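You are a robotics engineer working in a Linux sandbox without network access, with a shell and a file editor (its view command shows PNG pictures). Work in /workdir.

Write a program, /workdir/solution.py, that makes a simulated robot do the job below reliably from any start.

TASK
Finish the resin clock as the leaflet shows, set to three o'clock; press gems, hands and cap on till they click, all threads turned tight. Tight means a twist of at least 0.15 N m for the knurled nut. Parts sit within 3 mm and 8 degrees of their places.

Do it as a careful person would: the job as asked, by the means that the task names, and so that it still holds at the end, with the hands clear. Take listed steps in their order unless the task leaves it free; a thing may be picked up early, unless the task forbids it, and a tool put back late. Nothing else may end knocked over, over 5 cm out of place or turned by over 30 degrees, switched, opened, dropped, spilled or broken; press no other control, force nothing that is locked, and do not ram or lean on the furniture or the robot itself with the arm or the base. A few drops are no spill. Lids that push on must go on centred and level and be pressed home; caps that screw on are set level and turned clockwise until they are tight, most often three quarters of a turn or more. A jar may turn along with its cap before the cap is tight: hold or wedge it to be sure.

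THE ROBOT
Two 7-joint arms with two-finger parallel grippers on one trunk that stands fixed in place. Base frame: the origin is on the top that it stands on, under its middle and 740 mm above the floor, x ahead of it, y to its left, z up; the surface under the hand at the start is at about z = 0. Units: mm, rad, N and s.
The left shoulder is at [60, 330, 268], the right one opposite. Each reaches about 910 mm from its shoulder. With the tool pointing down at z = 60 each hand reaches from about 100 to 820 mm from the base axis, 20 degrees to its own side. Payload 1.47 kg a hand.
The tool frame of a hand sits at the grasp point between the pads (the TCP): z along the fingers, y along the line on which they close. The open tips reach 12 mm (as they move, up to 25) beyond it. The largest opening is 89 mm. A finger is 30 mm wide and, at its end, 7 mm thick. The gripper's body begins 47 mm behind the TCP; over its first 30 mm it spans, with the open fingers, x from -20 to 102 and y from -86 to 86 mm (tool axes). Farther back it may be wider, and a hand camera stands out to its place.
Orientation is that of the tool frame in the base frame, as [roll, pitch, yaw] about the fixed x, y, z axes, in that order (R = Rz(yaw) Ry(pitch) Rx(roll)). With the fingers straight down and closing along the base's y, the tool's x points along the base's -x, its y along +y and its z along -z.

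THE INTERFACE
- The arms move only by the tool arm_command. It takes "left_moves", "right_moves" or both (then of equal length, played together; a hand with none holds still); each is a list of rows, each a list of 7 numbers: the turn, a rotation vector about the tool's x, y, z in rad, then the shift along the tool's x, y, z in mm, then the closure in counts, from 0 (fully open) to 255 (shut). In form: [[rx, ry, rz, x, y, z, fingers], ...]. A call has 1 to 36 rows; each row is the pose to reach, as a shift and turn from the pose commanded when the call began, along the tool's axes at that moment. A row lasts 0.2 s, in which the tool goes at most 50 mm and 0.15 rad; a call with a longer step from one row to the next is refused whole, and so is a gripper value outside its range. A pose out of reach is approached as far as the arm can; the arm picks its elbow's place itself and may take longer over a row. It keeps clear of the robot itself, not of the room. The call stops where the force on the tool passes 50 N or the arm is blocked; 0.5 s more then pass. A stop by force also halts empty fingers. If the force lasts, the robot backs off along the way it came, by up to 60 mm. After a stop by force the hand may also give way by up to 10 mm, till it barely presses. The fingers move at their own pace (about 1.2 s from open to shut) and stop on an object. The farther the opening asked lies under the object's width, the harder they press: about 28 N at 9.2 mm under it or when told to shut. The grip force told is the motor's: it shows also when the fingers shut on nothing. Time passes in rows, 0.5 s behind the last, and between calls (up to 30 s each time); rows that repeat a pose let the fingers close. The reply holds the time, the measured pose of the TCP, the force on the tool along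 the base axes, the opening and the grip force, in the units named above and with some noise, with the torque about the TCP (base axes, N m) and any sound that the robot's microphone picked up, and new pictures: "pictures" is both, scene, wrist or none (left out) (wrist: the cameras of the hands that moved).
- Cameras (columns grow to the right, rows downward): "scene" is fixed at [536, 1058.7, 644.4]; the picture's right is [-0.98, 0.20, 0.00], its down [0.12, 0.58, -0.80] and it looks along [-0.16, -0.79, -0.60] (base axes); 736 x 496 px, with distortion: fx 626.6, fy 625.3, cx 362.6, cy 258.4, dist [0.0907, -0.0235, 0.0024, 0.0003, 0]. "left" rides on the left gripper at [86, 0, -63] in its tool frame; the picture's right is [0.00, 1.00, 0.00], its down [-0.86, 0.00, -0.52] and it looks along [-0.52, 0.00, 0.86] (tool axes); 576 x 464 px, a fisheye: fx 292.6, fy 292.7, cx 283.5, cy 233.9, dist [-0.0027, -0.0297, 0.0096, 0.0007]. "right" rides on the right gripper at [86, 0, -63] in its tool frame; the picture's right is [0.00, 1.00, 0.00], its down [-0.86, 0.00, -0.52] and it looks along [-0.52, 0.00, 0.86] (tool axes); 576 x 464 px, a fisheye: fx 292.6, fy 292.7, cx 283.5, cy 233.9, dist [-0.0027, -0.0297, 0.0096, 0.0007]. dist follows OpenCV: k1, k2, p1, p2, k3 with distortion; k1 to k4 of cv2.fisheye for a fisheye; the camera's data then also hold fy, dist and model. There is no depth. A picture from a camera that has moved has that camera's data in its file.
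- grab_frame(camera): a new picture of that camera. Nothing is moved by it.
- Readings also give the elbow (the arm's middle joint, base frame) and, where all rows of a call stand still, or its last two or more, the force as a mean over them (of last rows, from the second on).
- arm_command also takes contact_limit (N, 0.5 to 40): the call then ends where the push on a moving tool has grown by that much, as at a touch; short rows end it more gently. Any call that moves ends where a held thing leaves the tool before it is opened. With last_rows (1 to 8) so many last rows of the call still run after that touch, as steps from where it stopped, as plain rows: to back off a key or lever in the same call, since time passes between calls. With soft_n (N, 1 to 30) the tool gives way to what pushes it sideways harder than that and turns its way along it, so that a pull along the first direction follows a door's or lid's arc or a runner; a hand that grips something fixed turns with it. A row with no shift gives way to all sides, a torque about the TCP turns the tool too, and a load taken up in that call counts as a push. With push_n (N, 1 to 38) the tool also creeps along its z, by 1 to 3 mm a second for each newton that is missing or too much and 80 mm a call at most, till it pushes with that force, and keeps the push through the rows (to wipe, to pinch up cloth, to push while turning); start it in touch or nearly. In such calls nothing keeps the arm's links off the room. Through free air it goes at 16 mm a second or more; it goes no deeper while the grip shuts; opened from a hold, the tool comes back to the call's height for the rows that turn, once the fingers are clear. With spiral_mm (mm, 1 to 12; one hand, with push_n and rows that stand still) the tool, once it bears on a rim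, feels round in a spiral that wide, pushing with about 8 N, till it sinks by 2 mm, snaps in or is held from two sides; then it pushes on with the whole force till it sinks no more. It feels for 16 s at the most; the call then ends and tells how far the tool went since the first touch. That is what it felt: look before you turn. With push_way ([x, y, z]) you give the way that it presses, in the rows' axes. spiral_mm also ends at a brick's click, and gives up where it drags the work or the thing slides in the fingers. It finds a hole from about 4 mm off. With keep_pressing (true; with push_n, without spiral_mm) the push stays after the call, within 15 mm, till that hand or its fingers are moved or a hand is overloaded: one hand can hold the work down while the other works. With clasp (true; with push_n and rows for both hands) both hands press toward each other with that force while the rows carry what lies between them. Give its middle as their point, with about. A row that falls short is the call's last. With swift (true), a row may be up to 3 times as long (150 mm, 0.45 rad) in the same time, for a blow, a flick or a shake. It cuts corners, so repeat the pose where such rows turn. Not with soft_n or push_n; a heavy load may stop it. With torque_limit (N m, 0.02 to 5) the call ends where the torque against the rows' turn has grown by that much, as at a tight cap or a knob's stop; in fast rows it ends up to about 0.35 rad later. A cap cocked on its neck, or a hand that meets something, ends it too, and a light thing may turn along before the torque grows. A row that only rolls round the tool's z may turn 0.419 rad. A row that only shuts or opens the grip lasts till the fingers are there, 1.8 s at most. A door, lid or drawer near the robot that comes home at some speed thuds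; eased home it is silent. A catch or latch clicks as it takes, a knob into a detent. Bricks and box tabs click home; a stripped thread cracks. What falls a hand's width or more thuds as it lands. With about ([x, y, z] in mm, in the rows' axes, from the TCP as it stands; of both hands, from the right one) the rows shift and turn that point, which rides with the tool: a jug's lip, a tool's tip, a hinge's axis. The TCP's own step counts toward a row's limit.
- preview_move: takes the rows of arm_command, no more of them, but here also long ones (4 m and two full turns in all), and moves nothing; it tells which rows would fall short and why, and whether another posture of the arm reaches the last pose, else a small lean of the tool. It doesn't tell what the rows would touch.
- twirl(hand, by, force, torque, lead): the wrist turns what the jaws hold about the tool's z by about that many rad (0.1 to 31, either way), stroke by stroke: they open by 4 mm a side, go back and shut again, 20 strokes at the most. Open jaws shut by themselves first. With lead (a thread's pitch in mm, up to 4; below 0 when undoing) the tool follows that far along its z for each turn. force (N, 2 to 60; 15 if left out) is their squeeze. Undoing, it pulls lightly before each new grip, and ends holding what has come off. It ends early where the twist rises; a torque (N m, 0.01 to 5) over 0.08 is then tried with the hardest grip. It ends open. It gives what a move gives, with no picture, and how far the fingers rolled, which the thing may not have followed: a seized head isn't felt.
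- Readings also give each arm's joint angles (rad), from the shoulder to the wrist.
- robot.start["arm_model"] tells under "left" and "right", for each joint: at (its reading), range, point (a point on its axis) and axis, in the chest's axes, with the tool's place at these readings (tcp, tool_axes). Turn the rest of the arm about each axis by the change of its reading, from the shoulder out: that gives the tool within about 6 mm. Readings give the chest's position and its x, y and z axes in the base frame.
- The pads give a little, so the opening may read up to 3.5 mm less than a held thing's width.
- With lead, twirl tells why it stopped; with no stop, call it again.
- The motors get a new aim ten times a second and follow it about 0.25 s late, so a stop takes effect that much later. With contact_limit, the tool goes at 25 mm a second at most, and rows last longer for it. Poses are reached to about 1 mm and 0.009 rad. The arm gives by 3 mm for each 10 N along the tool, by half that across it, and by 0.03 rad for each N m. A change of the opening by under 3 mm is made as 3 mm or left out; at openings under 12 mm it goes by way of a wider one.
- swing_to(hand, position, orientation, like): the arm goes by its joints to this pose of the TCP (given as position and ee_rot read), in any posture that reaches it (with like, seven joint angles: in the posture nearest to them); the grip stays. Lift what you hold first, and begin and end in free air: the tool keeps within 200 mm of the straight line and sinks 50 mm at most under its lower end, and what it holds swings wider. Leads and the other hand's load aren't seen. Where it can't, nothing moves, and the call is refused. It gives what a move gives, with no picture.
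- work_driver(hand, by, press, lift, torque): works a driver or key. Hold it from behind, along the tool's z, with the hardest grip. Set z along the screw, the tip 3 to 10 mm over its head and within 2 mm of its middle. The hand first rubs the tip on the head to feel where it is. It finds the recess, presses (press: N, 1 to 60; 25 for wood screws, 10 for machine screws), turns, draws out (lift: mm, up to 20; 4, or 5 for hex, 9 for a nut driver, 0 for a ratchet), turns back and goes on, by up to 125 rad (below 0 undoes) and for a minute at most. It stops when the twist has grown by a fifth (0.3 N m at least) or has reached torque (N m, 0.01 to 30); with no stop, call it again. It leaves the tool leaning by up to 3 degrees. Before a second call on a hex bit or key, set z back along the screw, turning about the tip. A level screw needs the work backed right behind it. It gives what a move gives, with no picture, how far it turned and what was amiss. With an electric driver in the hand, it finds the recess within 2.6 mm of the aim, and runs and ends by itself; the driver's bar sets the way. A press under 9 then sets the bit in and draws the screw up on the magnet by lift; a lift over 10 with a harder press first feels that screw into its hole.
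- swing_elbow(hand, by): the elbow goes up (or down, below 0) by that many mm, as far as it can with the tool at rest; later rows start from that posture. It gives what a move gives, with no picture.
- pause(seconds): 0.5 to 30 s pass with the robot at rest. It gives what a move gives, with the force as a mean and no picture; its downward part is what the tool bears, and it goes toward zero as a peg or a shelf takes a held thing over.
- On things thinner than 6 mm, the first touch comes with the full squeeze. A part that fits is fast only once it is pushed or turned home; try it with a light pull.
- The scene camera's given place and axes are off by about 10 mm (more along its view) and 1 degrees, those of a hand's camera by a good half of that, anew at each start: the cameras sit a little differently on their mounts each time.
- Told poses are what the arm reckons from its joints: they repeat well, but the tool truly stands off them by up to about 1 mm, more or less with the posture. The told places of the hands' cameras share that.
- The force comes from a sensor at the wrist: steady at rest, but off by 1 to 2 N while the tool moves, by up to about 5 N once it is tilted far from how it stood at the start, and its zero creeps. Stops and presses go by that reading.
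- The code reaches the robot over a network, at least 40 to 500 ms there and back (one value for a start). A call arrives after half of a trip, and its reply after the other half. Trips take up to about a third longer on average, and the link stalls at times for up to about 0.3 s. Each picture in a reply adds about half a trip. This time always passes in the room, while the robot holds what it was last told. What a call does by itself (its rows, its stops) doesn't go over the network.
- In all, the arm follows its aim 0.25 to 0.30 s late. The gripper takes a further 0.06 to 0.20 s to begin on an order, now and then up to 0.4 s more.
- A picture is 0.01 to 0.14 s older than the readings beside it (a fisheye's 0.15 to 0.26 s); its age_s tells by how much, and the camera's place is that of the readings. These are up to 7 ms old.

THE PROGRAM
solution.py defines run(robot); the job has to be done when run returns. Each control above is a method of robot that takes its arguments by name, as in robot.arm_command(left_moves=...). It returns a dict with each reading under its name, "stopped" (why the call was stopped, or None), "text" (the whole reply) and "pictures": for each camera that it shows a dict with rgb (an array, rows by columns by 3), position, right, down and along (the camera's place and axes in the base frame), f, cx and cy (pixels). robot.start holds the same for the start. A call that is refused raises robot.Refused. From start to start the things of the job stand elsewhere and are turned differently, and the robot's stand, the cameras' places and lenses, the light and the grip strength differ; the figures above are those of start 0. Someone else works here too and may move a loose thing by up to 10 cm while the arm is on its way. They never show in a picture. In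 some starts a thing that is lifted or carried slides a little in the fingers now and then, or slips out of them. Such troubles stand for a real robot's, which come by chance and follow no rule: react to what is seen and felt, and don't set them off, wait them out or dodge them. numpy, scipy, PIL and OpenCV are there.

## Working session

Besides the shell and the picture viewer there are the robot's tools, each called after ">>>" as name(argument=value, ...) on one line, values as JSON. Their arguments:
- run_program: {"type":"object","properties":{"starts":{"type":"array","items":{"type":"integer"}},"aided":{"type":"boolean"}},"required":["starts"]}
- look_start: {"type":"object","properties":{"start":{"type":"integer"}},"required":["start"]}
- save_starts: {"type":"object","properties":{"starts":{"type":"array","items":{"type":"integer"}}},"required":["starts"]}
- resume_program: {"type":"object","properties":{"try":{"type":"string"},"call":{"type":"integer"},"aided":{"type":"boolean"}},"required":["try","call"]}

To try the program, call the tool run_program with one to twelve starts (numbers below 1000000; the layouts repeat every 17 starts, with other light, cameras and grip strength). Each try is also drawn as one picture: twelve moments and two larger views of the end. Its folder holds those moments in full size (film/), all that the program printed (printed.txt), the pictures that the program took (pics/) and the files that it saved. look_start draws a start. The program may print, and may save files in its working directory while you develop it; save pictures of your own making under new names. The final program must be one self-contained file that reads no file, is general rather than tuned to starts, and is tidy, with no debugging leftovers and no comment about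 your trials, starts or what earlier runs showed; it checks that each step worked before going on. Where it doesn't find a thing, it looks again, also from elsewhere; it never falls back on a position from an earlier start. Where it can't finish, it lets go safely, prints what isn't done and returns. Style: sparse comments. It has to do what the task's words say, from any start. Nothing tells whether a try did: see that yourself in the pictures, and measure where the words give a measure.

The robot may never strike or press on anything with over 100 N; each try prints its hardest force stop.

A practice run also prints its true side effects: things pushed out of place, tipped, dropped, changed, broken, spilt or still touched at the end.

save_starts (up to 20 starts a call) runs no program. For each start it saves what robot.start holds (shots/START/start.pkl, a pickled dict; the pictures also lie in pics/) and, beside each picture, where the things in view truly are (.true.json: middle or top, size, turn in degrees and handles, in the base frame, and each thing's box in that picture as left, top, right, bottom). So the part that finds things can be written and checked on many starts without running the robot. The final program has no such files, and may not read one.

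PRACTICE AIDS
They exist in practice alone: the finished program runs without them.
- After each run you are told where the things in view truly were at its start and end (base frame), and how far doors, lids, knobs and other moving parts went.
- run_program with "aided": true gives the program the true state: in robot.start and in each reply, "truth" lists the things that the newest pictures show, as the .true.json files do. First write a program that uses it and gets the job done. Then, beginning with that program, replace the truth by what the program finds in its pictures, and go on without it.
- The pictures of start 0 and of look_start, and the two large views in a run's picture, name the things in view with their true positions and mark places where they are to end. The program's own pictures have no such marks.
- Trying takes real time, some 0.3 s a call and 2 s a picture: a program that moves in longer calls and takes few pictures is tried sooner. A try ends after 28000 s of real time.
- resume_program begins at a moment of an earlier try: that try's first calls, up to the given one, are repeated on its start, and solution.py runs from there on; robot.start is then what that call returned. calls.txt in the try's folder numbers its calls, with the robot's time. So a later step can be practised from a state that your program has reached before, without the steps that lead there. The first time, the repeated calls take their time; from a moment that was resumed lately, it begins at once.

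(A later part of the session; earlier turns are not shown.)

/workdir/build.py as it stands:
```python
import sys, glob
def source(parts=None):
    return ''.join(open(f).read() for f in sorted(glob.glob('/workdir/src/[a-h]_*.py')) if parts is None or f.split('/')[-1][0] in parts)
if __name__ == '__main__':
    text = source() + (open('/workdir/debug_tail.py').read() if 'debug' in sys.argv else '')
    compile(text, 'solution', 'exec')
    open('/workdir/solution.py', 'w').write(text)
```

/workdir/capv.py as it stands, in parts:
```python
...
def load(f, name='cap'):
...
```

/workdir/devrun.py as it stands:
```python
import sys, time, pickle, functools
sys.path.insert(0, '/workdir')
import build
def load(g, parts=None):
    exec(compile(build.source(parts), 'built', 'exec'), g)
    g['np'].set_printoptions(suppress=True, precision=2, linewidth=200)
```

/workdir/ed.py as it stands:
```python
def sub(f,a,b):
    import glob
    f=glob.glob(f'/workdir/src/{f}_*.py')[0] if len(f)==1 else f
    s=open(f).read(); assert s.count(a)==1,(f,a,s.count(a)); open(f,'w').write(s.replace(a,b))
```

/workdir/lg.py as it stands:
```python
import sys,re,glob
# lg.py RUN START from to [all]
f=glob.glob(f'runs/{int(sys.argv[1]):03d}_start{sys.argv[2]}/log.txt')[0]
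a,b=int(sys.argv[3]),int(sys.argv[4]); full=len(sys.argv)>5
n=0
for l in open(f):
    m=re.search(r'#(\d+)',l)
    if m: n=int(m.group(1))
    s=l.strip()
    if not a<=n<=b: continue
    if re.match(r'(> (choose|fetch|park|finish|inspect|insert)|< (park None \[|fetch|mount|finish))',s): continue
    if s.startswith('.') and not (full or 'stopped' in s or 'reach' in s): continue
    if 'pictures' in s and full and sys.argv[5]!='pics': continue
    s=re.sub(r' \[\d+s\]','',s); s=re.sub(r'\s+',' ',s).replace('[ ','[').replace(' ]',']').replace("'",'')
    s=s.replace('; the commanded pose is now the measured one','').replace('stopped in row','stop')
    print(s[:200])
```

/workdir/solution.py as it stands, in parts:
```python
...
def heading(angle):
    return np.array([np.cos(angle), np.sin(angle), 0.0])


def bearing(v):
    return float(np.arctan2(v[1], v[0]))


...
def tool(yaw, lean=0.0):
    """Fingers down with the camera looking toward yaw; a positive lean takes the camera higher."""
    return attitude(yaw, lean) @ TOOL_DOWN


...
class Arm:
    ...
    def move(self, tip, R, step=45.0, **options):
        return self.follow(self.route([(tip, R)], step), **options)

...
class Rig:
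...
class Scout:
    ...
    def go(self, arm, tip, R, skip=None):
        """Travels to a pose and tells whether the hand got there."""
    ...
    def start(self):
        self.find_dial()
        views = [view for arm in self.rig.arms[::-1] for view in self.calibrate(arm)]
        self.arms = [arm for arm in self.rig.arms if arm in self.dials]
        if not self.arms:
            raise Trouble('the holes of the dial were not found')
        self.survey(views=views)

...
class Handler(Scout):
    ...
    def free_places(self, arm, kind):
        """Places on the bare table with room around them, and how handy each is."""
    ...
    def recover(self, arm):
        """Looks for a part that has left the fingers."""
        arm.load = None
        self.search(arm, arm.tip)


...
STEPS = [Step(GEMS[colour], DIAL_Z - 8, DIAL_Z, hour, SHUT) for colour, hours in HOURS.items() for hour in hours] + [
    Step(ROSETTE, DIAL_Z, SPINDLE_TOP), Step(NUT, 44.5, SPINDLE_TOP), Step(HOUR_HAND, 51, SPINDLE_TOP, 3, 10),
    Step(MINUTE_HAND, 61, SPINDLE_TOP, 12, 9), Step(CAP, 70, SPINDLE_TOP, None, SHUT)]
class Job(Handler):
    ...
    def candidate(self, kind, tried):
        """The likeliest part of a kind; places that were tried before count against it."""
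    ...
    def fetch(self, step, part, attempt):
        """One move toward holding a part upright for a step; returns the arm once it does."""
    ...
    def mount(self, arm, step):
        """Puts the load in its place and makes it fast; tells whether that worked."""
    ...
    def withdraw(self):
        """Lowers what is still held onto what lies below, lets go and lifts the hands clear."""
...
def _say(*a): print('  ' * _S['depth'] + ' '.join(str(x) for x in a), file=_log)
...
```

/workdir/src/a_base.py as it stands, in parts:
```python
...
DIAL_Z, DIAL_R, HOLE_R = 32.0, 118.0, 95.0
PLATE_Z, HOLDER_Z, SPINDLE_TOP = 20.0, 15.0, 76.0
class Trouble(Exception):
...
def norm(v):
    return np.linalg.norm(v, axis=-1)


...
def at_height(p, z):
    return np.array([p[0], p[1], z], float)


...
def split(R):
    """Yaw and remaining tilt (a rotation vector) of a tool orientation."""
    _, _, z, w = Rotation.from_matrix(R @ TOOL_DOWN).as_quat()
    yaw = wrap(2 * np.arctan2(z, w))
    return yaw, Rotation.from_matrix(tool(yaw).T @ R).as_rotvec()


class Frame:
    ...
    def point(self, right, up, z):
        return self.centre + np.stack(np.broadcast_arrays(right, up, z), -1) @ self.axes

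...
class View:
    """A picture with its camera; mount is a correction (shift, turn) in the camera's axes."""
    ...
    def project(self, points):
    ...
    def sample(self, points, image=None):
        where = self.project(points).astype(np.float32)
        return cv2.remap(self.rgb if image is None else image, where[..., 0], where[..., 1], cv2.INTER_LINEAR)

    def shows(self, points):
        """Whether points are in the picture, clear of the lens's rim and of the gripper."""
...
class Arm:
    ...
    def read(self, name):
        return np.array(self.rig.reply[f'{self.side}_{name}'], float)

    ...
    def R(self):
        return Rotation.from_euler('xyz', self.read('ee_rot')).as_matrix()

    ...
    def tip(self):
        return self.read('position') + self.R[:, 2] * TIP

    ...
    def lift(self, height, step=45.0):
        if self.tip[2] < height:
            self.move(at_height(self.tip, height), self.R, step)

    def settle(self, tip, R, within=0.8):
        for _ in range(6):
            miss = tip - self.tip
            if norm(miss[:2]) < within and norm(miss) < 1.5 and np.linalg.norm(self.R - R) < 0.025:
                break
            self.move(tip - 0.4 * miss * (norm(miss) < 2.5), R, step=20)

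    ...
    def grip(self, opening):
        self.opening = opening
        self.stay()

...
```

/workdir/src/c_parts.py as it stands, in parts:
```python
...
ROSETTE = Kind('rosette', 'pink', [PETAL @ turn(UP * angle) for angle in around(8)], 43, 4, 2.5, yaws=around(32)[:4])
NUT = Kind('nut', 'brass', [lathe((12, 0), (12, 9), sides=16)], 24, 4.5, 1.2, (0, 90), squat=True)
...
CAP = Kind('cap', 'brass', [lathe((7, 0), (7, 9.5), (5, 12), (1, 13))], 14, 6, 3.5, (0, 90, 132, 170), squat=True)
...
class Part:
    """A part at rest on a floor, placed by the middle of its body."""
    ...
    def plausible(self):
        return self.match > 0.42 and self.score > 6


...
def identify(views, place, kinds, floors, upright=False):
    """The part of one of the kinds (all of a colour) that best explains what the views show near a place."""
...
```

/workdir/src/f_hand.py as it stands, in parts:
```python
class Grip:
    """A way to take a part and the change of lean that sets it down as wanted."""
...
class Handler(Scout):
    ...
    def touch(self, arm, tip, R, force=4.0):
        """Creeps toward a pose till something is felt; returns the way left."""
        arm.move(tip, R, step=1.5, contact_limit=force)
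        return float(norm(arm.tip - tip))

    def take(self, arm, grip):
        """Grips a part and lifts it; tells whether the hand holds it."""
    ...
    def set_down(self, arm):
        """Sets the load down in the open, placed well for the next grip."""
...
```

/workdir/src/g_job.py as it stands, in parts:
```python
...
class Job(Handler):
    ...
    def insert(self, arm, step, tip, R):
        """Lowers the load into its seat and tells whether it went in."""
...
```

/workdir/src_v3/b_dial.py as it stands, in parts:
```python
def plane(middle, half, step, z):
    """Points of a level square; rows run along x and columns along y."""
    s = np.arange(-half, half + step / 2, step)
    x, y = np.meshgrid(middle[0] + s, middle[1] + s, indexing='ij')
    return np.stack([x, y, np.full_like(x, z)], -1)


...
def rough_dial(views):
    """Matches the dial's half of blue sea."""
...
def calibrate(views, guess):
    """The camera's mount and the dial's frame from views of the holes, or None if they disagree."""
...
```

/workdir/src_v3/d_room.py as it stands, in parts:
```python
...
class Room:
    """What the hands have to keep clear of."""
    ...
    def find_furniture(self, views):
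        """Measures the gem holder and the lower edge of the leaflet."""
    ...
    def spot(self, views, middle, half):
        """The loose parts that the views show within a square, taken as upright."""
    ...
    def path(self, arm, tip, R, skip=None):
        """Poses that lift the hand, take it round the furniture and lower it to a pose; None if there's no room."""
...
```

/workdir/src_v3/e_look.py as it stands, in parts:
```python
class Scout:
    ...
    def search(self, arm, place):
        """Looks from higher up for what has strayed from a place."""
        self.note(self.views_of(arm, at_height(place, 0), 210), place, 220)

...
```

```bash
cd /workdir; grep -h "> finish.* nut" runs/03[0-6]*/log.txt | sed 's/.*\[//; s/\]//' | awk '{print $3}' | sort -n | tr '\n' ' '; echo; grep -n -A22 "< survey" runs/038_start42/log.txt | grep -E "survey|cap|nut" | cut -c1-130; cat t8.py; ls runs/038_start42/pics | tail -4; grep -n "search #" runs/038_start42/log.txt
```

```text
47.3 48.1 48.4 48.7 48.7 48.7 48.8 48.8 48.8 48.8 48.8 48.8 48.9 48.9 48.9 48.9 48.9 48.9 49. 49. 49. 49. 49.1 49.1 49.2 49.6 50.7 53. 53.1 53.1 53.3 53.5 53.5 53.9 
78:< survey None [131s]
80-    <nut [ 569.5 -270.     4.5] yaw 0 tilt 0 fl 0 m 0.82 s 553 mg 1151>
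85-    <minute hand [ 636.4 -316.4    4.5] yaw 252 tilt 0 fl 0 m 0.71 s 498 mg 428>
95-    <cap [ 716.4 -305.4    6. ] yaw 0 tilt 0 fl 0 m 0.64 s 181 mg 743>
246:< survey None [322s]
252-    <minute hand [ 636.  -317.4    4.5] yaw 252 tilt 0 fl 0 m 0.69 s 451 mg 436>
261-    <cap [ 716.5 -305.     6. ] yaw 0 tilt 0 fl 0 m 0.66 s 210 mg 830>
262-> survey #174 True
352:< survey None [463s]
357-    <minute hand [ 636.7 -316.1    4.5] yaw 251 tilt 0 fl 0 m 0.71 s 463 mg 387>
363-    <minute hand [ 549.6 -142.1    4.5] yaw 136 tilt 0 fl 0 m 0.55 s 419 mg 436>
366-    <minute hand [480.7 -74.8   4.5] yaw 135 tilt 0 fl 0 m 0.45 s 141 mg 217>
369-    <cap [ 716.4 -305.     6. ] yaw 0 tilt 0 fl 0 m 0.69 s 203 mg 782>
import glob,re,sys,os,pickle,numpy as np,dev
from devrun import load
load(globals(),'abcd')
cases=[]
if os.path.exists('handcases.pkl'): cases=pickle.load(open('handcases.pkl','rb'))
else:
  for f in sorted(glob.glob('runs/03[02]*/log.txt')+glob.glob('runs/029*/log.txt')):
    run=f[:-8]; files=sorted(glob.glob(f'{run}/pics/*.png'),key=lambda f:int(f.split('/')[-1].split('_')[0]))
    L=[l.strip() for l in open(f)]
    if not any('< inspect <hour' in l for l in L): continue
    dial=rough_dial([View(dev.pic(x)) for x in files[:3]]); cal={}
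    for side in ('left','right'):
        fs=[x for x in files[3:] if side in x]; r=calibrate([View(dev.pic(x)) for x in fs[:5]],dial) or calibrate([View(dev.pic(x)) for x in fs[:8]],dial)
        if not r: continue
        m,d=r; vs=[View(dev.pic(x),m) for x in fs[:5]]; P=plane(d.point(-35,60,0),15,3.,32)
        cal[side]=m,210/np.median(np.vstack([v.sample(P)[v.shows(P)] for v in vs]),0),(*d.centre[:2],d.yaw)
    n=2
    for i,l in enumerate(L):
        if "'pictures': 'wrist'" in l: n+=1; gap=float(re.search(r' g ([\d.]+)',l)[1])
        m=re.match(r'< inspect <(hour hand|minute hand)',l)
        if m:
            t=re.search(r"\('%s', \[[^\]]*\], (-?[\d.]+), (\d+)"%m[1],L[i+1]); side='left' if 'left' in files[n] else 'right'
            if t: cases.append((files[n],cal[side],gap,m[1],float(t[1]),int(t[2])))
  pickle.dump(cases,open('handcases.pkl','wb'))
E=[]
for f,(m,b,d),gap,name,ty,tilt in cases:
    dial=Frame(*d); kind=HOUR_HAND if 'hour' in name else MINUTE_HAND; v=View(dev.pic(f),m,b,gap)
    goal=Part(kind,*dial.centre[:2],dial.toward(3 if kind is HOUR_HAND else 12),0,51 if kind is HOUR_HAND else 61)
    ps=[Patch(v,goal.middle,kind)]
    a=max((polish(goal.shifted(0,0,x),ps,(1.5,.7,.3)) for x in np.radians(np.arange(-16,17,8))),key=lambda p:p.score)
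    c=max((polish(goal.shifted(0,0,x),ps,()) for x in np.radians(np.arange(-16,17,.5))),key=lambda p:p.score)
    w=lambda y:(np.degrees(y)-ty+22.5)%45-22.5
    side=np.degrees(wrap(bearing(v.p-goal.middle)-goal.yaw))
    E.append((kind is HOUR_HAND,tilt,w(a.yaw),w(c.yaw),side,np.degrees(wrap(dial.yaw,np.pi/4))))
E=np.array(E,float); np.set_printoptions(suppress=True,precision=1,linewidth=200)
for h in (1,0):
    for t in (0,1):
        e=E[(E[:,0]==h)&((E[:,1]>1)==t)]
        if len(e): print(h,t,len(e),'free',e[:,2].mean().round(1),e[:,2].std().round(1),np.abs(e[:,2]).max().round(1),'fixed',e[:,3].mean().round(1),e[:,3].std().round(1),np.abs(e[:,3]).max().round(1),'sides',np.unique(e[:,4].round(-1)))
print('dial yaw',np.unique(E[:,5].round(1)))
354_right.json
354_right.png
364_right.json
364_right.png
167:  > search #113 r [ 451.5 -643.4  109.6]
207:  > search #139 r [ 408.4 -600.9  110.4]
```

```bash
cd /workdir; cat > off.py <<'EOF'
import glob,re,sys,numpy as np,dev,build
exec(compile(build.source(),'b','exec'))
np.set_printoptions(suppress=True,precision=1,linewidth=200)
def setup(run):
    files=sorted(glob.glob(f'{run}/pics/*.png'),key=lambda f:int(f.split('/')[-1].split('_')[0]))
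    dial=rough_dial([View(dev.pic(x)) for x in files[:3]]); cal={}
    for side in ('left','right'):
        fs=[x for x in files[3:] if side in x]; r=calibrate([View(dev.pic(x)) for x in fs[:5]],dial) or calibrate([View(dev.pic(x)) for x in fs[:8]],dial)
        if not r: continue
        m,d=r; vs=[View(dev.pic(x),m) for x in fs[:5]]; P=plane(d.point(-35,60,0),15,3.,32)
        cal[side]=m,210/np.median(np.vstack([v.sample(P)[v.shows(P)] for v in vs]),0)
    calls=[0,0,0]+[int(re.search(r'#(\d+)',l)[1]) for l in open(run+'/log.txt') if "'pictures': 'wrist'" in l]
    def views(a,b): return [View(dev.pic(f),*cal['left' if 'left' in f else 'right']) for f,c in zip(files,calls) if a<=c<=b and 'scene' not in f]
    room=Room([],d); room.find_furniture(views(1,75)[3:])
    return room,views
def show(ps): 
    for p in ps: print('  ',p.kind.name,p.middle,round(np.degrees(p.yaw)%360),round(np.degrees(p.tilt)),round(p.match,2),round(p.score))
def crop(v,place,half=28,z=4):
    im=cv2.getRectSubPix(v.rgb,(2*half,2*half),tuple(map(float,v.project(place))))
    return cv2.resize(im,None,fx=z,fy=z,interpolation=cv2.INTER_CUBIC)
EOF
cat > t10.py <<'EOF'
from off import *
room,views=setup('runs/038_start42'); place=np.array([346,-570,11.])
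vs=[v for v in views(139,260) if v.shows(place[None,None])[0,0]]
vs.sort(key=lambda v:norm(v.p-place)); print(len(vs))
cv2.imwrite('v/nut.png',np.hstack([crop(v,place,22,5) for v in vs[:5]])[...,::-1])
show(room.spot(views(139,146),place,100))
for k in (NUT,CAP):
  for up in (True,False): show([identify(views(139,146),place,[k],[0],up)])
EOF
python3 t10.py
```

```text
12
   cap [ 340.3 -571.9    6. ] 0 0 0.6 212
   nut [ 341.7 -571.3    4.5] 0 0 0.43 35
   nut [ 346.4 -570.    12. ] 134 90 0.6 274
   cap [ 340.4 -571.8    6. ] 0 0 0.6 210
   cap [ 341.1 -571.2    7. ] 167 90 0.56 216
```

View /workdir/v/nut.png

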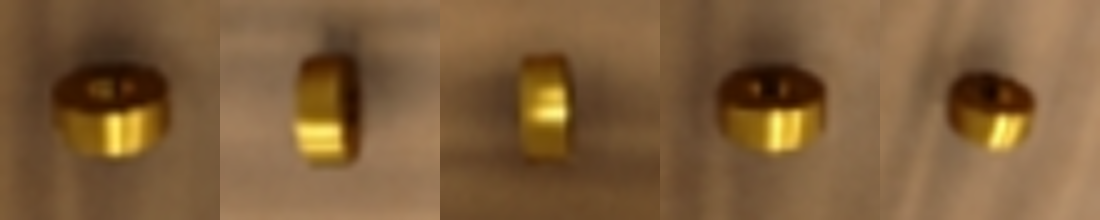

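```bash
cd /workdir; cat > /tmp/e4.py <<'EOF'
import sys; sys.path.insert(0,'/workdir')
from ed import sub
sub('c', "kind.rests[:1 if upright else None]", "kind.rests[:1 if upright and kind is not NUT else None]")
sub('c', """    def lowered(self, tilt):""", """    def overturned(self):
        part = Part(self.kind, *self.middle[:2], self.yaw + np.pi, np.pi - self.tilt, self.floor)
        part.score, part.match = self.score, self.match
        return part

    def lowered(self, tilt):""")
sub('e', """        views, colour, place, found = [first], part.kind.colour, part.middle, None
""", """        views, colour, place, axis, found = [first], part.kind.colour, part.middle, part.R[:, 2], None
""")
sub('e', """        if found.plausible():
            self.room.parts.append(found)
            return found
        return None
""", """        if not found.plausible():
            return None
        # The nut's faces look alike, so it is taken to lie the way it was left.
        self.room.parts.append(found.overturned() if found.kind is NUT and found.R[:, 2] @ axis < 0 else found)
        return self.room.parts[-1]
""")
sub('g', "self.touch(arm, at_height(arm.tip, tip[2] - 3), R)", "self.touch(arm, at_height(arm.tip, tip[2] - (5 if step.kind is NUT else 3)), R)")
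sub('g', """        place = arm.tip + arm.R @ load.middle
""", """        place = arm.tip + arm.R @ load.middle
        if step.kind is NUT and place[2] < goal.middle[2] - 2.6:
            # A nut that slides past the start of the thread is upside down.
            load.grip.part = load.grip.part.overturned()
            arm.lift(SPINDLE_TOP + 15, step=5)
            return self.set_down(arm)
""")
EOF
python3 /tmp/e4.py; python3 t10.py; cat > t11.py <<'EOF'
from off import *
import collections
for run in sorted(glob.glob('runs/03[26]_start*')):
    try: room,views=setup(run)
    except Exception as e: print(run,'skip',e); continue
    end=int(re.search(r'> fetch #(\d+)',open(run+'/log.txt').read())[1])
    ps=room.spot(views(1,end),room.dial.point(0,-60,0),560)
    print(run[5:],len(ps),[(p.kind.name,round(np.degrees(p.tilt)),round(p.match,2),round(p.margin)) for p in ps if p.kind.colour=='brass'],flush=True)
EOF
timeout 560 python3 t11.py
```

```text
12
   nut [ 346.6 -570.    12. ] 133 90 0.6 277
   nut [ 346.4 -570.    12. ] 134 90 0.6 274
   nut [ 346.4 -570.    12. ] 134 90 0.6 274
   cap [ 340.4 -571.8    6. ] 0 0 0.6 210
   cap [ 341.1 -571.2    7. ] 167 90 0.56 216
032_start18 17 [('nut', 0, np.float64(0.84), 411), ('cap', 0, np.float64(0.6), 533)]
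032_start20 17 [('nut', 0, np.float64(0.83), 506), ('cap', 0, np.float64(0.72), 493)]
032_start21 17 [('nut', 0, np.float64(0.77), 418), ('cap', 0, np.float64(0.67), 479)]
032_start22 17 [('nut', 0, np.float64(0.66), 551), ('cap', 0, np.float64(0.63), 589)]
032_start23 17 [('nut', 0, np.float64(0.8), 540), ('cap', 0, np.float64(0.61), 462)]
032_start24 17 [('nut', 0, np.float64(0.85), 619), ('cap', 0, np.float64(0.66), 578)]
032_start25 17 [('nut', 0, np.float64(0.81), 437), ('cap', 0, np.float64(0.67), 592)]
032_start26 19 [('nut', 0, np.float64(0.8), 619), ('cap', 0, np.float64(0.67), 593)]
032_start27 18 [('nut', 0, np.float64(0.82), 551), ('cap', 0, np.float64(0.7), 518)]
032_start28 17 [('nut', 0, np.float64(0.85), 575), ('cap', 0, np.float64(0.69), 437)]
036_start32 19 [('nut', 0, np.float64(0.8), 326), ('cap', 0, np.float64(0.65), 520)]
036_start34 17 [('nut', 0, np.float64(0.77), 554), ('cap', 0, np.float64(0.69), 643)]
036_start38 17 [('nut', 0, np.float64(0.82), 279), ('cap', 0, np.float64(0.57), 527)]
036_start39 17 [('nut', 0, np.float64(0.77), 477), ('cap', 0, np.float64(0.57), 593)]
036_start40 17 [('nut', 0, np.float64(0.81), 568), ('cap', 0, np.float64(0.64), 450)]
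036_start41 18 [('nut', 0, np.float64(0.84), 639), ('cap', 0, np.float64(0.6), 533)]
036_start42 17 [('nut', 0, np.float64(0.82), 424), ('cap', 0, np.float64(0.68), 602)]
036_start43 19 [('nut', 0, np.float64(0.76), 697), ('cap', 0, np.float64(0.65), 615)]
```

```bash
cd /workdir; cat > capv5.py <<'EOF'
from capv import *
cases=load('runs/037_start42/cases.pkl','rosette')
ims=[]
for views,place,floors,truth in cases:
    p=identify(views,place,[ROSETTE],[0])
    col=[]
    for v in views[:2]:
        P=plane(p.middle,26,0.15,8.0)
        col.append(v.sample(P))
    ims.append(np.vstack(col))
cv2.imwrite('v/flip.png',np.hstack(ims)[...,::-1])
EOF
python3 capv5.py
```

```text
(no output)
```

View /workdir/v/flip.png

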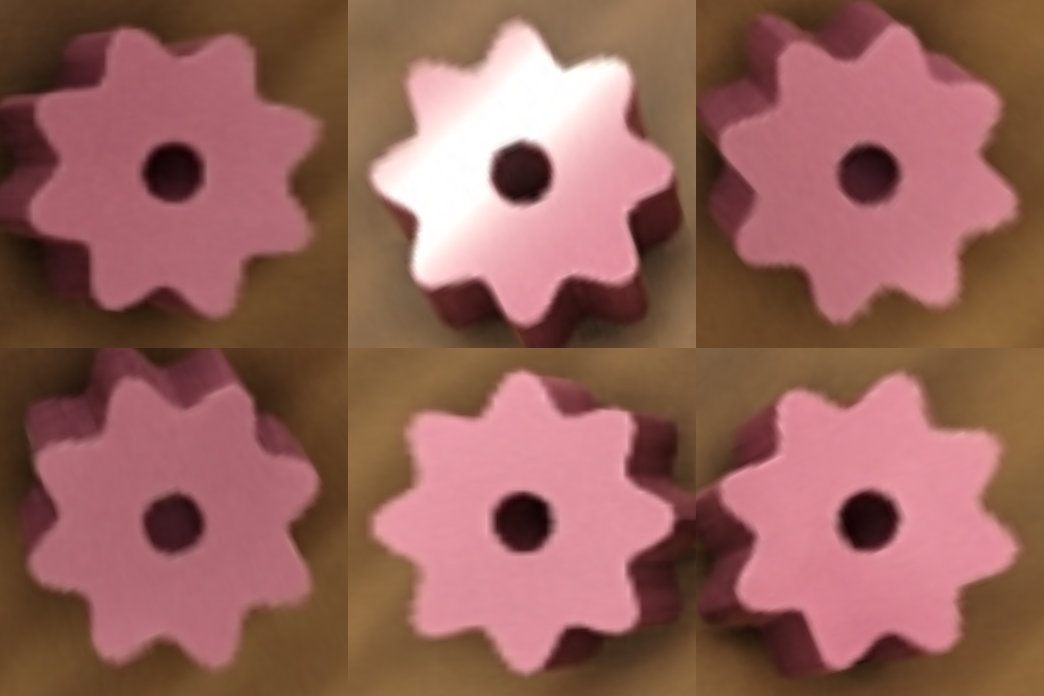

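```bash
cd /workdir; cat > exp_flip.py <<'EOF'

def _until(job, step):
    tried = []; job.failures.clear()
    for attempt in range(10):
        part = job.candidate(step.kind, tried); tried.append(part.middle)
        arm = job.fetch(step, part, attempt)
        if arm: return arm
def _run(robot):
    job = Job(Rig(robot)); job.start(); rng = np.random.default_rng(int(robot.start['left_position'][0]))
    for _ in range(3):
        if job.mount(_until(job, STEPS[12]), STEPS[12]): break
    job.room.mounted.append(STEPS[12].part(job.room.dial))
    step = STEPS[13]
    for k in range(8):
        arm = _until(job, step)
        tilt = [x['tilt'] for x in _S['truth'] if 'nut' in x['name']]
        _say('=== ROUND', k, tilt)
        if tilt and tilt[0] > 150: break
        places, _ = job.free_places(arm, step.kind)
        out = bearing(places[0] - arm.shoulder); way = heading(out + rng.choice([0, np.pi]))
        job.go(arm, at_height(places[0] - 30 * way, 110), tool(out + np.pi, -0.8))
        arm.opening = 45
        arm.move(arm.tip + 60 * way, arm.R, step=10)
        arm.load = None; job.recover(arm)
    print('flipped after', k, tilt)
    for k in range(4):
        if job.mount(arm, step): print('mounted at', k); break
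        arm = _until(job, step)
    job.withdraw()
EOF
python3 build.py debug; cat exp_flip.py >> solution.py; python3 -c "import ast;ast.parse(open('solution.py').read())"
```

```text
(no output)
```

>>> run_program(starts=[42,15,1,7], aided=true)

```text
start 42: the program ran to its end; ended at 573 s after 292 calls; force stops 0; side effects: clock nut on the floor; picture: runs/039_start42/film.png
truly, at the start (base frame, mm): pink rosette middle [428.0, -443.0, 4.0], turned -27.0 degrees; red gem middle [124.0, 120.0, 11.0], turned -12.0 degrees; red gem middle [224.0, -280.0, 11.0], turned -160.0 degrees; black gem middle [315.0, 52.0, 11.0], turned -173.0 degrees; orange gem middle [361.0, 13.0, 11.0], turned -20.0 degrees; orange gem middle [334.0, -17.0, 11.0], turned 96.0 degrees; black gem middle [142.0, -193.0, 11.0], turned 135.0 degrees; green gem middle [319.0, -334.0, 11.0], turned -111.0 degrees; green gem middle [245.0, -147.0, 11.0], turned -131.0 degrees; black gem middle [173.0, -224.0, 11.0], turned -167.0 degrees; purple gem middle [137.0, -86.0, 11.0], turned 33.0 degrees; purple gem middle [186.0, -168.0, 11.0], turned -39.0 degrees; black gem middle [263.0, 113.0, 11.0], turned -108.0 degrees; knurled nut middle [569.0, -270.0, 5.0], turned 41.0 degrees; hour hand middle [587.0, -532.0, 5.0], turned -143.0 degrees; minute hand middle [625.0, -350.0, 5.0], turned 161.0 degrees
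truly, at the end (base frame, mm): pink rosette middle [410.0, -183.0, 36.0], turned 135.0 degrees; red gem middle [124.0, 120.0, 11.0], turned -12.0 degrees; red gem middle [224.0, -280.0, 11.0], turned -160.0 degrees; black gem middle [315.0, 52.0, 11.0], turned -173.0 degrees; orange gem middle [361.0, 13.0, 11.0], turned -20.0 degrees; orange gem middle [334.0, -17.0, 11.0], turned 96.0 degrees; black gem middle [142.0, -193.0, 11.0], turned 135.0 degrees; green gem middle [319.0, -334.0, 11.0], turned -111.0 degrees; green gem middle [245.0, -147.0, 11.0], turned -131.0 degrees; black gem middle [173.0, -224.0, 11.0], turned -167.0 degrees; purple gem middle [137.0, -86.0, 11.0], turned 33.0 degrees; purple gem middle [186.0, -168.0, 11.0], turned -39.0 degrees; black gem middle [263.0, 113.0, 11.0], turned -108.0 degrees; hour hand middle [587.0, -532.0, 5.0], turned -143.0 degrees; minute hand middle [625.0, -350.0, 5.0], turned 161.0 degrees; spindle cap middle [716.0, -305.0, 7.0], turned 6.0 degrees
Traceback (most recent call last):
  File "solution.py", line 1583, in run
    try: _run(robot)
         ~~~~^^^^^^^
  File "solution.py", line 1631, in _run
    arm = _until(job, step)
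  File "solution.py", line 1621, in _until
    part = job.candidate(step.kind, tried); tried.append(part.middle)
  File "solution.py", line 1298, in candidate
    raise Trouble(f'the {kind.name} was not found')
<run_path>.Trouble: the nut was not found

events search recover survey calls 226 506s

start 15: the program ran to its end; ended at 3071 s after 551 calls; force stops 0; side effects: none; picture: runs/039_start15/film.png
truly, at the start (base frame, mm): pink rosette middle [140.0, -152.0, 4.0], turned -44.0 degrees; red gem middle [516.0, 78.0, 11.0], turned 143.0 degrees; red gem middle [676.0, 274.0, 11.0], turned 92.0 degrees; black gem middle [360.0, 335.0, 11.0], turned 16.0 degrees; orange gem middle [542.0, 187.0, 11.0], turned -165.0 degrees; orange gem middle [196.0, 250.0, 11.0], turned 54.0 degrees; black gem middle [595.0, 195.0, 11.0], turned -51.0 degrees; green gem middle [292.0, 361.0, 11.0], turned -42.0 degrees; green gem middle [758.0, 330.0, 11.0], turned 175.0 degrees; black gem middle [720.0, 223.0, 11.0], turned 1.0 degrees; purple gem middle [613.0, 428.0, 11.0], turned -1.0 degrees; purple gem middle [643.0, 318.0, 11.0], turned 6.0 degrees; black gem middle [242.0, 403.0, 11.0], turned 136.0 degrees; knurled nut middle [239.0, -89.0, 5.0], turned 97.0 degrees; hour hand middle [173.0, -69.0, 5.0], turned -101.0 degrees; minute hand middle [92.0, 100.0, 5.0], turned 5.0 degrees
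truly, at the end (base frame, mm): pink rosette middle [346.0, 119.0, 36.0], turned 71.0 degrees; red gem middle [516.0, 78.0, 11.0], turned 143.0 degrees; red gem middle [676.0, 274.0, 11.0], turned 92.0 degrees; black gem middle [360.0, 335.0, 11.0], turned 16.0 degrees; orange gem middle [542.0, 187.0, 11.0], turned -165.0 degrees; orange gem middle [196.0, 250.0, 11.0], turned 54.0 degrees; black gem middle [595.0, 195.0, 11.0], turned -51.0 degrees; green gem middle [292.0, 361.0, 11.0], turned -42.0 degrees; green gem middle [758.0, 330.0, 11.0], turned 175.0 degrees; black gem middle [720.0, 223.0, 11.0], turned 1.0 degrees; purple gem middle [613.0, 428.0, 11.0], turned -1.0 degrees; purple gem middle [643.0, 318.0, 11.0], turned 6.0 degrees; black gem middle [242.0, 403.0, 11.0], turned 136.0 degrees; knurled nut middle [347.0, 119.0, 45.0], turned 43.0 degrees; hour hand middle [173.0, -69.0, 5.0], turned -101.0 degrees; minute hand middle [92.0, 100.0, 5.0], turned 5.0 degrees
flipped after 2 [179, 0]
Traceback (most recent call last):
  File "solution.py", line 1583, in run
    try: _run(robot)
         ~~~~^^^^^^^
  File "solution.py", line 1643, in _run
    if job.mount(arm, step): print('mounted at', k); break
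       ~~~~~~~~~^^^^^^^^^^^
  File "solution.py", line 1547, in g
    try: r = f(self, *a, **k)
             ~^^^^^^^^^^^^^^^
  File "solution.py", line 1467, in mount
    return self.finish(arm, step, place)
           ~~~~~~~~~~~^^^^^^^^^^^^^^^^^^
  File "solution.py", line 1547, in g
    try: r = f(self, *a, **k)
             ~^^^^^^^^^^^^^^^
  File "solution.py", line 1487, in finish
    raise Trouble(f'the {step.name} is on but not fast or not straight')
<run_path>.Trouble: the nut is on but not fast or not straight

events unwind search recover take- set_down search recover set_down unwind calls 500 3181s

start 1: the program ran to its end; ended at 1085 s after 444 calls; force stops 0; side effects: none; picture: runs/039_start1/film.png
truly, at the start (base frame, mm): pink rosette middle [426.0, -507.0, 4.0], turned 118.0 degrees; red gem middle [457.0, -25.0, 11.0], turned 90.0 degrees; red gem middle [475.0, 24.0, 11.0], turned -170.0 degrees; black gem middle [283.0, 222.0, 11.0], turned 31.0 degrees; orange gem middle [99.0, -201.0, 11.0], turned -2.0 degrees; orange gem middle [66.0, -164.0, 11.0], turned 119.0 degrees; black gem middle [244.0, 109.0, 17.0], turned -90.0 degrees; green gem middle [471.0, 145.0, 11.0], turned -116.0 degrees; green gem middle [304.0, -80.0, 11.0], turned 95.0 degrees; black gem middle [106.0, 24.0, 11.0], turned -121.0 degrees; purple gem middle [424.0, 108.0, 11.0], turned 174.0 degrees; purple gem middle [480.0, 75.0, 11.0], turned 58.0 degrees; black gem middle [103.0, -105.0, 11.0], turned -104.0 degrees; knurled nut middle [226.0, -503.0, 5.0], turned -136.0 degrees; hour hand middle [393.0, -442.0, 5.0], turned 3.0 degrees; minute hand middle [198.0, -650.0, 5.0], turned -112.0 degrees
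truly, at the end (base frame, mm): pink rosette middle [311.0, -220.0, 36.0], turned -91.0 degrees; red gem middle [457.0, -25.0, 11.0], turned 90.0 degrees; red gem middle [475.0, 24.0, 11.0], turned -170.0 degrees; black gem middle [283.0, 222.0, 11.0], turned 31.0 degrees; orange gem middle [99.0, -201.0, 11.0], turned -2.0 degrees; orange gem middle [66.0, -164.0, 11.0], turned 119.0 degrees; black gem middle [244.0, 109.0, 17.0], turned -90.0 degrees; green gem middle [471.0, 145.0, 11.0], turned -116.0 degrees; green gem middle [304.0, -80.0, 11.0], turned 95.0 degrees; black gem middle [106.0, 24.0, 11.0], turned -121.0 degrees; purple gem middle [424.0, 108.0, 11.0], turned 174.0 degrees; purple gem middle [480.0, 75.0, 11.0], turned 58.0 degrees; black gem middle [103.0, -105.0, 11.0], turned -104.0 degrees; knurled nut middle [310.0, -220.0, 44.0], turned 92.0 degrees; hour hand middle [393.0, -442.0, 5.0], turned 3.0 degrees; minute hand middle [198.0, -650.0, 5.0], turned -112.0 degrees
flipped after 1 [180, 0]
mounted at 2
events search recover set_down mount unwind search recover set_down unwind survey set_down set_down mount unwind set_down unwind set_down calls 368 1047s

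start 7: the program ran to its end; ended at 753 s after 340 calls; force stops 0; side effects: none; picture: runs/039_start7/film.png
truly, at the start (base frame, mm): pink rosette middle [318.0, 366.0, 4.0], turned -157.0 degrees; red gem middle [360.0, 343.0, 11.0], turned -5.0 degrees; red gem middle [681.0, 268.0, 11.0], turned 131.0 degrees; black gem middle [388.0, 393.0, 11.0], turned 69.0 degrees; orange gem middle [603.0, 471.0, 17.0], turned 87.0 degrees; orange gem middle [731.0, 282.0, 11.0], turned 127.0 degrees; black gem middle [629.0, 262.0, 11.0], turned 64.0 degrees; green gem middle [331.0, 461.0, 11.0], turned 110.0 degrees; green gem middle [574.0, 244.0, 11.0], turned -80.0 degrees; black gem middle [763.0, 401.0, 11.0], turned 134.0 degrees; purple gem middle [693.0, 347.0, 11.0], turned -16.0 degrees; purple gem middle [591.0, 149.0, 11.0], turned -161.0 degrees; black gem middle [773.0, 343.0, 11.0], turned -90.0 degrees; knurled nut middle [192.0, -61.0, 5.0], turned 129.0 degrees; hour hand middle [291.0, 57.0, 5.0], turned -71.0 degrees; minute hand middle [112.0, 166.0, 5.0], turned 163.0 degrees
truly, at the end (base frame, mm): pink rosette middle [417.0, 191.0, 36.0], turned -137.0 degrees; red gem middle [360.0, 343.0, 11.0], turned -5.0 degrees; red gem middle [681.0, 268.0, 11.0], turned 131.0 degrees; black gem middle [388.0, 393.0, 11.0], turned 69.0 degrees; orange gem middle [603.0, 471.0, 17.0], turned 87.0 degrees; orange gem middle [731.0, 282.0, 11.0], turned 127.0 degrees; black gem middle [629.0, 262.0, 11.0], turned 64.0 degrees; green gem middle [331.0, 461.0, 11.0], turned 110.0 degrees; green gem middle [574.0, 244.0, 11.0], turned -80.0 degrees; black gem middle [763.0, 401.0, 11.0], turned 134.0 degrees; purple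 gem middle [693.0, 347.0, 11.0], turned -16.0 degrees; purple gem middle [591.0, 149.0, 11.0], turned -161.0 degrees; black gem middle [773.0, 343.0, 11.0], turned -90.0 degrees; knurled nut middle [417.0, 191.0, 44.0], turned 136.0 degrees; hour hand middle [291.0, 57.0, 5.0], turned -71.0 degrees; minute hand middle [112.0, 166.0, 5.0], turned 163.0 degrees
flipped after 1 [180, 0]
mounted at 1
events unwind align search recover set_down unwind set_down mount unwind set_down unwind set_down calls 281 763s
```

```bash
cd /workdir; n=$(grep -n "> mount.*nut" runs/039_start15/log.txt | head -1| cut -d: -f1); tail -n +$n runs/039_start15/log.txt | sed 's/  */ /g; s/ q \[[^]]*\]//' | cut -c1-230 | head -24; echo ======; python3 lg.py 39 1 140 330 | cut -c1-180 | grep -v "^! no"
```

```text
> mount #203 l nut
 > insert #203 l nut [346.2 119.7 47.8] 
 . #204 489 l [412. 334. 110.2] F [-0.2 -0.7 -0.2] g 23.6 e74
 . #205 492 l [346.1 120.6 90.9] F [ 0.2 -0.3 -0.3] g 23.6
 . #206 493 l [346.4 119.1 83.3] F [-0.2 -0.5 -0.2] g 23.6
 . #207 494 l [346.3 119.2 83.4] F [ 0. -0.5 -0.1] g 23.6
 . #208 495 l [346. 120.5 83.4] F [-0.2 -0.5 -0.4] g 23.6
 . #209 496 l [346. 120.4 83.4] F [ 0. -0.3 -0.4] g 23.6
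 . #210 497 l [346.2 119.2 83. ] F [-0.2 -0.5 -0.4] g 23.6
 . #211 498 l [345.9 119.2 82.8] F [-0.1 -0.4 -0.3] g 23.6
 . #212 499 l {'pictures': 'wrist'} [346.1 119.2 82.8] F [-0.1 -0.6 -0.6] g 23.6
 ! held [('knurled nut', array([ 0.3, -0.2, 0. ]), -173.0, 180)]
 . #213 504 l {'contact_limit': 4.0} [346.1 119.5 54.2] F [-0.2 -0.1 0.3] g 23.6 TOUCH
 . #214 505 l {'push_n': 10} [345.7 120.2 47.6] F [-0.5 0.1 0. ] g 23.6
 < insert True [448s]
 . #215 507 l [345.6 120.2 47.5] F [-0.2 -0.8 0. ] g 35.6
 . #216 508 l [345.6 120.1 77.5] F [-0.1 -0.6 0. ] g 35.6
 > finish #216 l nut [346.2 120. 48.8]
 > inspect #216 l nut
 . #217 510 l [346.4 119.3 119.4] F [-0.1 -0.6 0. ] g 35.6
 . #218 511 l {'pictures': 'wrist'} [346.4 119.3 119.3] F [-0.2 -0.8 -0.3] g 35.6
 < inspect <nut [351.2 118. 49. ] yaw 315 tilt 0 fl 44 m 0.00 s 0 mg 0> [452s]
 truth [('pink rosette', [347.0, 119.0, 36.0], 1.0, 0), ('knurled nut', [346.0, 120.0, 45.0], -177.0, 180)]
 > tighten #218 l nut [346.2 120. 48.8]
======
! held [(knurled nut, array([-0.1, -0.2, -0.5]), 21.0, 180)]
< insert True
> set_down #151 r
< set_down None
> examine #161 r <nut [380.4 -709.8 4.5] yaw 120 tilt 180 fl 0 m 1.00 s 0 mg 0>
< examine <nut [380.4 -709.5 4.5] yaw 180 tilt 180 fl 0 m 0.71 s 581 mg 0>
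truth [(knurled nut, [380.0, -710.0, 5.0], 170.0, 180)]
< choose <grip nut yaw 113 lean 1.05 swing -1.57 depth 1.2 tip [383.1 -716. 14.3] open 36>
> take #164 r <grip nut yaw 113 lean 1.05 swing -1.57 depth 1.2 tip [383.1 -716. 14.3] open 36>
< take True
> set_down #172 r
. #176 442 r [400.1 -271. 210.4] F [0. 0. 0.7] g 0.0 q [-1.9 -0.6 1.7 1.9 -2.6 -1.4 2.2] e220 heard: thud stop 6 (right hand): the held thing left the tool
> recover #176 r
> search #176 r [400.1 -271. 210.4]
< search None
< recover None
< set_down None
> survey #182 False
< survey None
<hour hand [370.1 -443. 4.5] yaw 4 tilt 0 fl 0 m 0.76 s 508 mg 448>
<minute hand [165.7 -637. 4.5] yaw 338 tilt 0 fl 0 m 0.72 s 535 mg 479>
<red gem [475.1 24.5 12.5] yaw 0 tilt 0 fl 0 m 0.89 s 412 mg inf>
<red gem [458.2 -25.1 12.5] yaw 0 tilt 0 fl 0 m 0.89 s 405 mg inf>
<orange gem [99. -200.5 12.5] yaw 0 tilt 0 fl 0 m 0.89 s 400 mg inf>
<green gem [471.9 145.9 12.5] yaw 0 tilt 0 fl 0 m 0.89 s 385 mg inf>
<green gem [305.1 -79.3 12.5] yaw 0 tilt 0 fl 0 m 0.90 s 364 mg inf>
<purple gem [480. 76. 12.5] yaw 0 tilt 0 fl 0 m 0.82 s 353 mg inf>
<purple gem [423.9 108.8 12.5] yaw 0 tilt 0 fl 0 m 0.84 s 327 mg inf>
<orange gem [66.2 -163.8 12.5] yaw 0 tilt 0 fl 0 m 0.84 s 319 mg inf>
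<black gem [102.9 -104.8 12.5] yaw 0 tilt 0 fl 0 m 0.85 s 290 mg 1045>
<black gem [283.2 222.7 12.5] yaw 0 tilt 0 fl 0 m 0.85 s 267 mg 856>
<black gem [105.7 24.9 12.5] yaw 0 tilt 0 fl 0 m 0.83 s 270 mg 899>
<nut [436.6 -517.5 12.] yaw 27 tilt 90 fl 0 m 0.64 s 308 mg 434>
<black gem [244.6 109.1 18.5] yaw 0 tilt 0 fl 6 m 0.79 s 224 mg 406>
<minute hand [194.5 -341.7 4.5] yaw 0 tilt 0 fl 0 m 0.47 s 362 mg 160>
<cap [148.7 -494.1 6.] yaw 0 tilt 0 fl 0 m 0.58 s 138 mg 429>
> examine #224 r <nut [436.6 -517.5 12.] yaw 27 tilt 90 fl 0 m 0.64 s 308 mg 434>
< examine <nut [436.5 -518.2 12.] yaw 29 tilt 90 fl 0 m 0.59 s 433 mg 466>
truth [(knurled nut, [436.0, -518.0, 11.0], 116.0, 90)]
< choose <grip nut yaw 209 lean -0.02 swing 1.07 depth 1.2 tip [441.7 -515.4 10.7] open 36>
> take #227 r <grip nut yaw 209 lean -0.02 swing 1.07 depth 1.2 tip [441.7 -515.4 10.7] open 36>
< take True
> set_down #234 r
< set_down None
> examine #245 r <nut [380.4 -709.8 9.7] yaw 330 tilt 29 fl 0 m 1.00 s 0 mg 0>
< examine <nut [378.6 -709.5 4.5] yaw 0 tilt 0 fl 0 m 0.68 s 549 mg 603>
truth [(knurled nut, [379.0, -709.0, 5.0], -7.0, 180)]
< choose <grip nut yaw 210 lean 0.00 swing 0.00 depth 1.2 tip [378.6 -709.5 3.3] open 36>
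> take #248 r <grip nut yaw 210 lean 0.00 swing 0.00 depth 1.2 tip [378.6 -709.5 3.3] open 36>
< take True
> mount #255 r nut
! held [(knurled nut, array([0.2, 0.1, 0.3]), -1.0, 180)]
< insert True
> set_down #265 r
< set_down None
> examine #273 r <nut [380.4 -709.8 4.5] yaw 120 tilt 180 fl 0 m 1.00 s 0 mg 0>
< examine <nut [380.7 -710.3 4.5] yaw 180 tilt 180 fl 0 m 0.68 s 561 mg 0>
truth [(knurled nut, [381.0, -710.0, 5.0], -61.0, 180)]
< choose <grip nut yaw 113 lean 1.05 swing -1.57 depth 1.2 tip [383.4 -716.8 14.3] open 36>
> take #276 r <grip nut yaw 113 lean 1.05 swing -1.57 depth 1.2 tip [383.4 -716.8 14.3] open 36>
< take True
> set_down #286 r
< set_down None
> examine #306 r <nut [380.4 -709.8 12.] yaw 120 tilt 90 fl 0 m 1.00 s 0 mg 0>
< examine <nut [383.1 -710.4 12.] yaw 120 tilt 90 fl 0 m 0.70 s 433 mg 433>
truth [(knurled nut, [382.0, -711.0, 11.0], 31.0, 90)]
< choose <grip nut yaw 120 lean 0.68 swing -1.07 depth 1.2 tip [383.4 -711.1 11.1] open 36>
> take #309 r <grip nut yaw 120 lean 0.68 swing -1.07 depth 1.2 tip [383.4 -711.1 11.1] open 36>
< take True
> set_down #319 r
< set_down None
> examine #328 r <nut [380.4 -709.8 9.7] yaw 270 tilt 29 fl 0 m 1.00 s 0 mg 0>
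```

```bash
cd /workdir; for f in $(grep -l -E "> finish.* nut .* 5[0-9]\.[0-9]* *\]" runs/03[0-6]*/log.txt); do echo $f; grep -B7 -A6 -E "> finish.* nut" $f | grep -E "contact_limit|push_n|truth" | sed 's/  */ /g; s/ q \[[^]]*\]//' | cut -c1-170; done
```

```text
runs/030_start15/log.txt
 . #529 1120 l {'contact_limit': 4.0} [346.9 118.8 52.9] F [-0.5 0. 0.5] g 23.6 e70 TOUCH
 truth [('pink rosette', [347.0, 120.0, 36.0], 0.0, 0), ('knurled nut', [347.0, 120.0, 49.0], -114.0, 0)]
runs/032_start21/log.txt
 . #557 1278 r {'contact_limit': 4.0} [ 374.7 -148.7 53.9] F [-0.2 -0.6 2.5] g 21.9
 . #558 1279 r {'contact_limit': 4.0} [ 374.4 -149.2 50. ] F [-0.7 -1.4 0.1] g 21.9 TOUCH
 truth [('pink rosette', [375.0, -147.0, 36.0], -90.0, 0), ('knurled nut', [375.0, -147.0, 49.0], -172.0, 0)]
runs/032_start28/log.txt
 . #671 1279 r {'contact_limit': 4.0} [ 311.1 -219.7 51.9] F [0.3 0.6 0.7] g 23.4 TOUCH
 truth [('pink rosette', [311.0, -220.0, 36.0], -45.0, 0), ('knurled nut', [310.0, -220.0, 49.0], 127.0, 0)]
runs/034_start34/log.txt
 . #737 1640 l {'contact_limit': 4.0} [417. 190.1 52.4] F [ 0.7 -0.9 -0.7] g 23.7 TOUCH
 truth [('pink rosette', [417.0, 190.0, 36.0], 180.0, 0), ('knurled nut', [416.0, 191.0, 49.0], 135.0, 0)]
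runs/034_start36/log.txt
 . #712 1664 r {'contact_limit': 4.0} [ 361.2 -270. 52. ] F [ 0.8 1.3 -0.4] g 23.5 e64 TOUCH
 truth [('pink rosette', [361.0, -269.0, 36.0], 0.0, 0), ('knurled nut', [360.0, -270.0, 49.0], -87.0, 0)]
runs/036_start34/log.txt
 . #667 1442 l {'contact_limit': 4.0} [418.2 190.1 52.6] F [0.5 0.5 0.5] g 23.7
 . #668 1443 l {'contact_limit': 4.0} [417.1 190.1 52.2] F [ 0.9 -0.4 -0.7] g 23.7 TOUCH
 truth [('pink rosette', [417.0, 191.0, 36.0], 180.0, 0), ('knurled nut', [417.0, 191.0, 49.0], 134.0, 0)]
runs/036_start42/log.txt
 . #766 1801 r {'contact_limit': 4.0} [ 410.7 -183.6 51.9] F [ 0.8 -0.9 0.5] g 24.0 TOUCH
 truth [('pink rosette', [410.0, -184.0, 36.0], 135.0, 0), ('knurled nut', [411.0, -184.0, 49.0], -155.0, 0)]
runs/036_start43/log.txt
 . #538 1090 r {'contact_limit': 4.0} [ 374.7 -219.1 51.5] F [-0.2 0. -0.9] g 23.2 TOUCH
 truth [('pink rosette', [373.0, -219.0, 36.0], 93.0, 0), ('knurled nut', [374.0, -219.0, 49.0], -55.0, 0)]
```

```bash
cd /workdir; cat > /tmp/e5.py <<'EOF'
import sys; sys.path.insert(0,'/workdir')
from ed import sub
sub('g', "tip[2] - (5 if step.kind is NUT else 3)), R)", "tip[2] - 3), R)")
sub('g', """        if step.kind is NUT and place[2] < goal.middle[2] - 2.6:
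            # A nut that slides past the start of the thread is upside down.
            load.grip.part = load.grip.part.overturned()
            arm.lift(SPINDLE_TOP + 15, step=5)
            return self.set_down(arm)
""", "")
sub('g', """    def tighten(self, arm, step, place):""", '''    def upside_down(self, arm, step, place):
        """Feels for the top of the nut; upside down, it slides past the start of the thread."""
        top, R = step.seat + NUT.height, tool(split(arm.R)[0])
        arm.opening = 14
        if not self.go(arm, at_height(place, SPINDLE_TOP + 10), R):
            return False
        arm.settle(at_height(place, SPINDLE_TOP + 3), R)
        self.touch(arm, at_height(place, top - 7), R)
        felt = arm.tip[2]
        arm.lift(SPINDLE_TOP + 10, step=8)
        return felt < top - 2

    def take_off(self, arm, place):
        """Takes an upside-down nut off the spindle and sets it down to be turned over."""
        self.room.parts.append(Part(NUT, *place[:2], 0.0, np.pi, DIAL_Z + ROSETTE.height))
        for _ in range(3):
            if self.take(arm, Grip(self.room.parts[-1], split(arm.R)[0], 0.0, 0.0)):
                return self.set_down(arm)
        raise Trouble('the nut is upside down and would not come off')

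    def tighten(self, arm, step, place):''')
sub('g', """            elif step.kind is ROSETTE or""", """            elif step.kind is NUT and attempt == 0 and self.upside_down(arm, step, place):
                return self.take_off(arm, place)
            elif step.kind is ROSETTE or""")
EOF
python3 /tmp/e5.py; grep -n -A28 "def take(self" src/f_hand.py
```

```text
82:    def take(self, arm, grip):
83-        """Grips a part and lifts it; tells whether the hand holds it."""
84-        part, R = grip.part, grip.R
85-        arm.opening = grip.opening
86-        if not self.go(arm, grip.tip - HOVER * R[:, 2], R, part):
87-            self.failures.append((arm, grip))
88-            return False
89-        patch = Patch(*self.room.without_neighbours([arm.look()], part), part.middle, part.kind)
90-        seen = polish(part.shifted(0, 0, 0), [patch], (1.5, 0.7, 0.3))
91-        if patch.match(seen) < 0.2 or apart(seen.middle, part.middle) > 4:
92-            return False
93-        shift = (seen.middle - part.middle) * 0.6
94-        tip = grip.tip + shift
95-        if arm.move(tip - 16 * R[:, 2], R, step=10, contact_limit=8):
96-            arm.settle(tip - 16 * R[:, 2], R)
97-            if self.touch(arm, tip, R, 5) < 3:
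98-                arm.settle(tip, R)
99-                arm.grip(SHUT)
100-                middle = arm.R.T @ (part.middle + shift - arm.tip) * [1, 0, 1]
101-                arm.load = Load(part.kind, middle, arm.R.T @ part.R, arm.gap, grip)
102-                self.room.parts.remove(part)
103-                if 6 < arm.gap < part.kind.width + (6 if part.tilt else 2):
104-                    arm.move(arm.tip + 25 * UP, R, step=8)
105-                    return arm.holds()
106-        self.failures.append((arm, grip))
107-        self.let_go(arm, grip.opening)
108-        self.search(arm, part.middle)
109-        return False
110-
```

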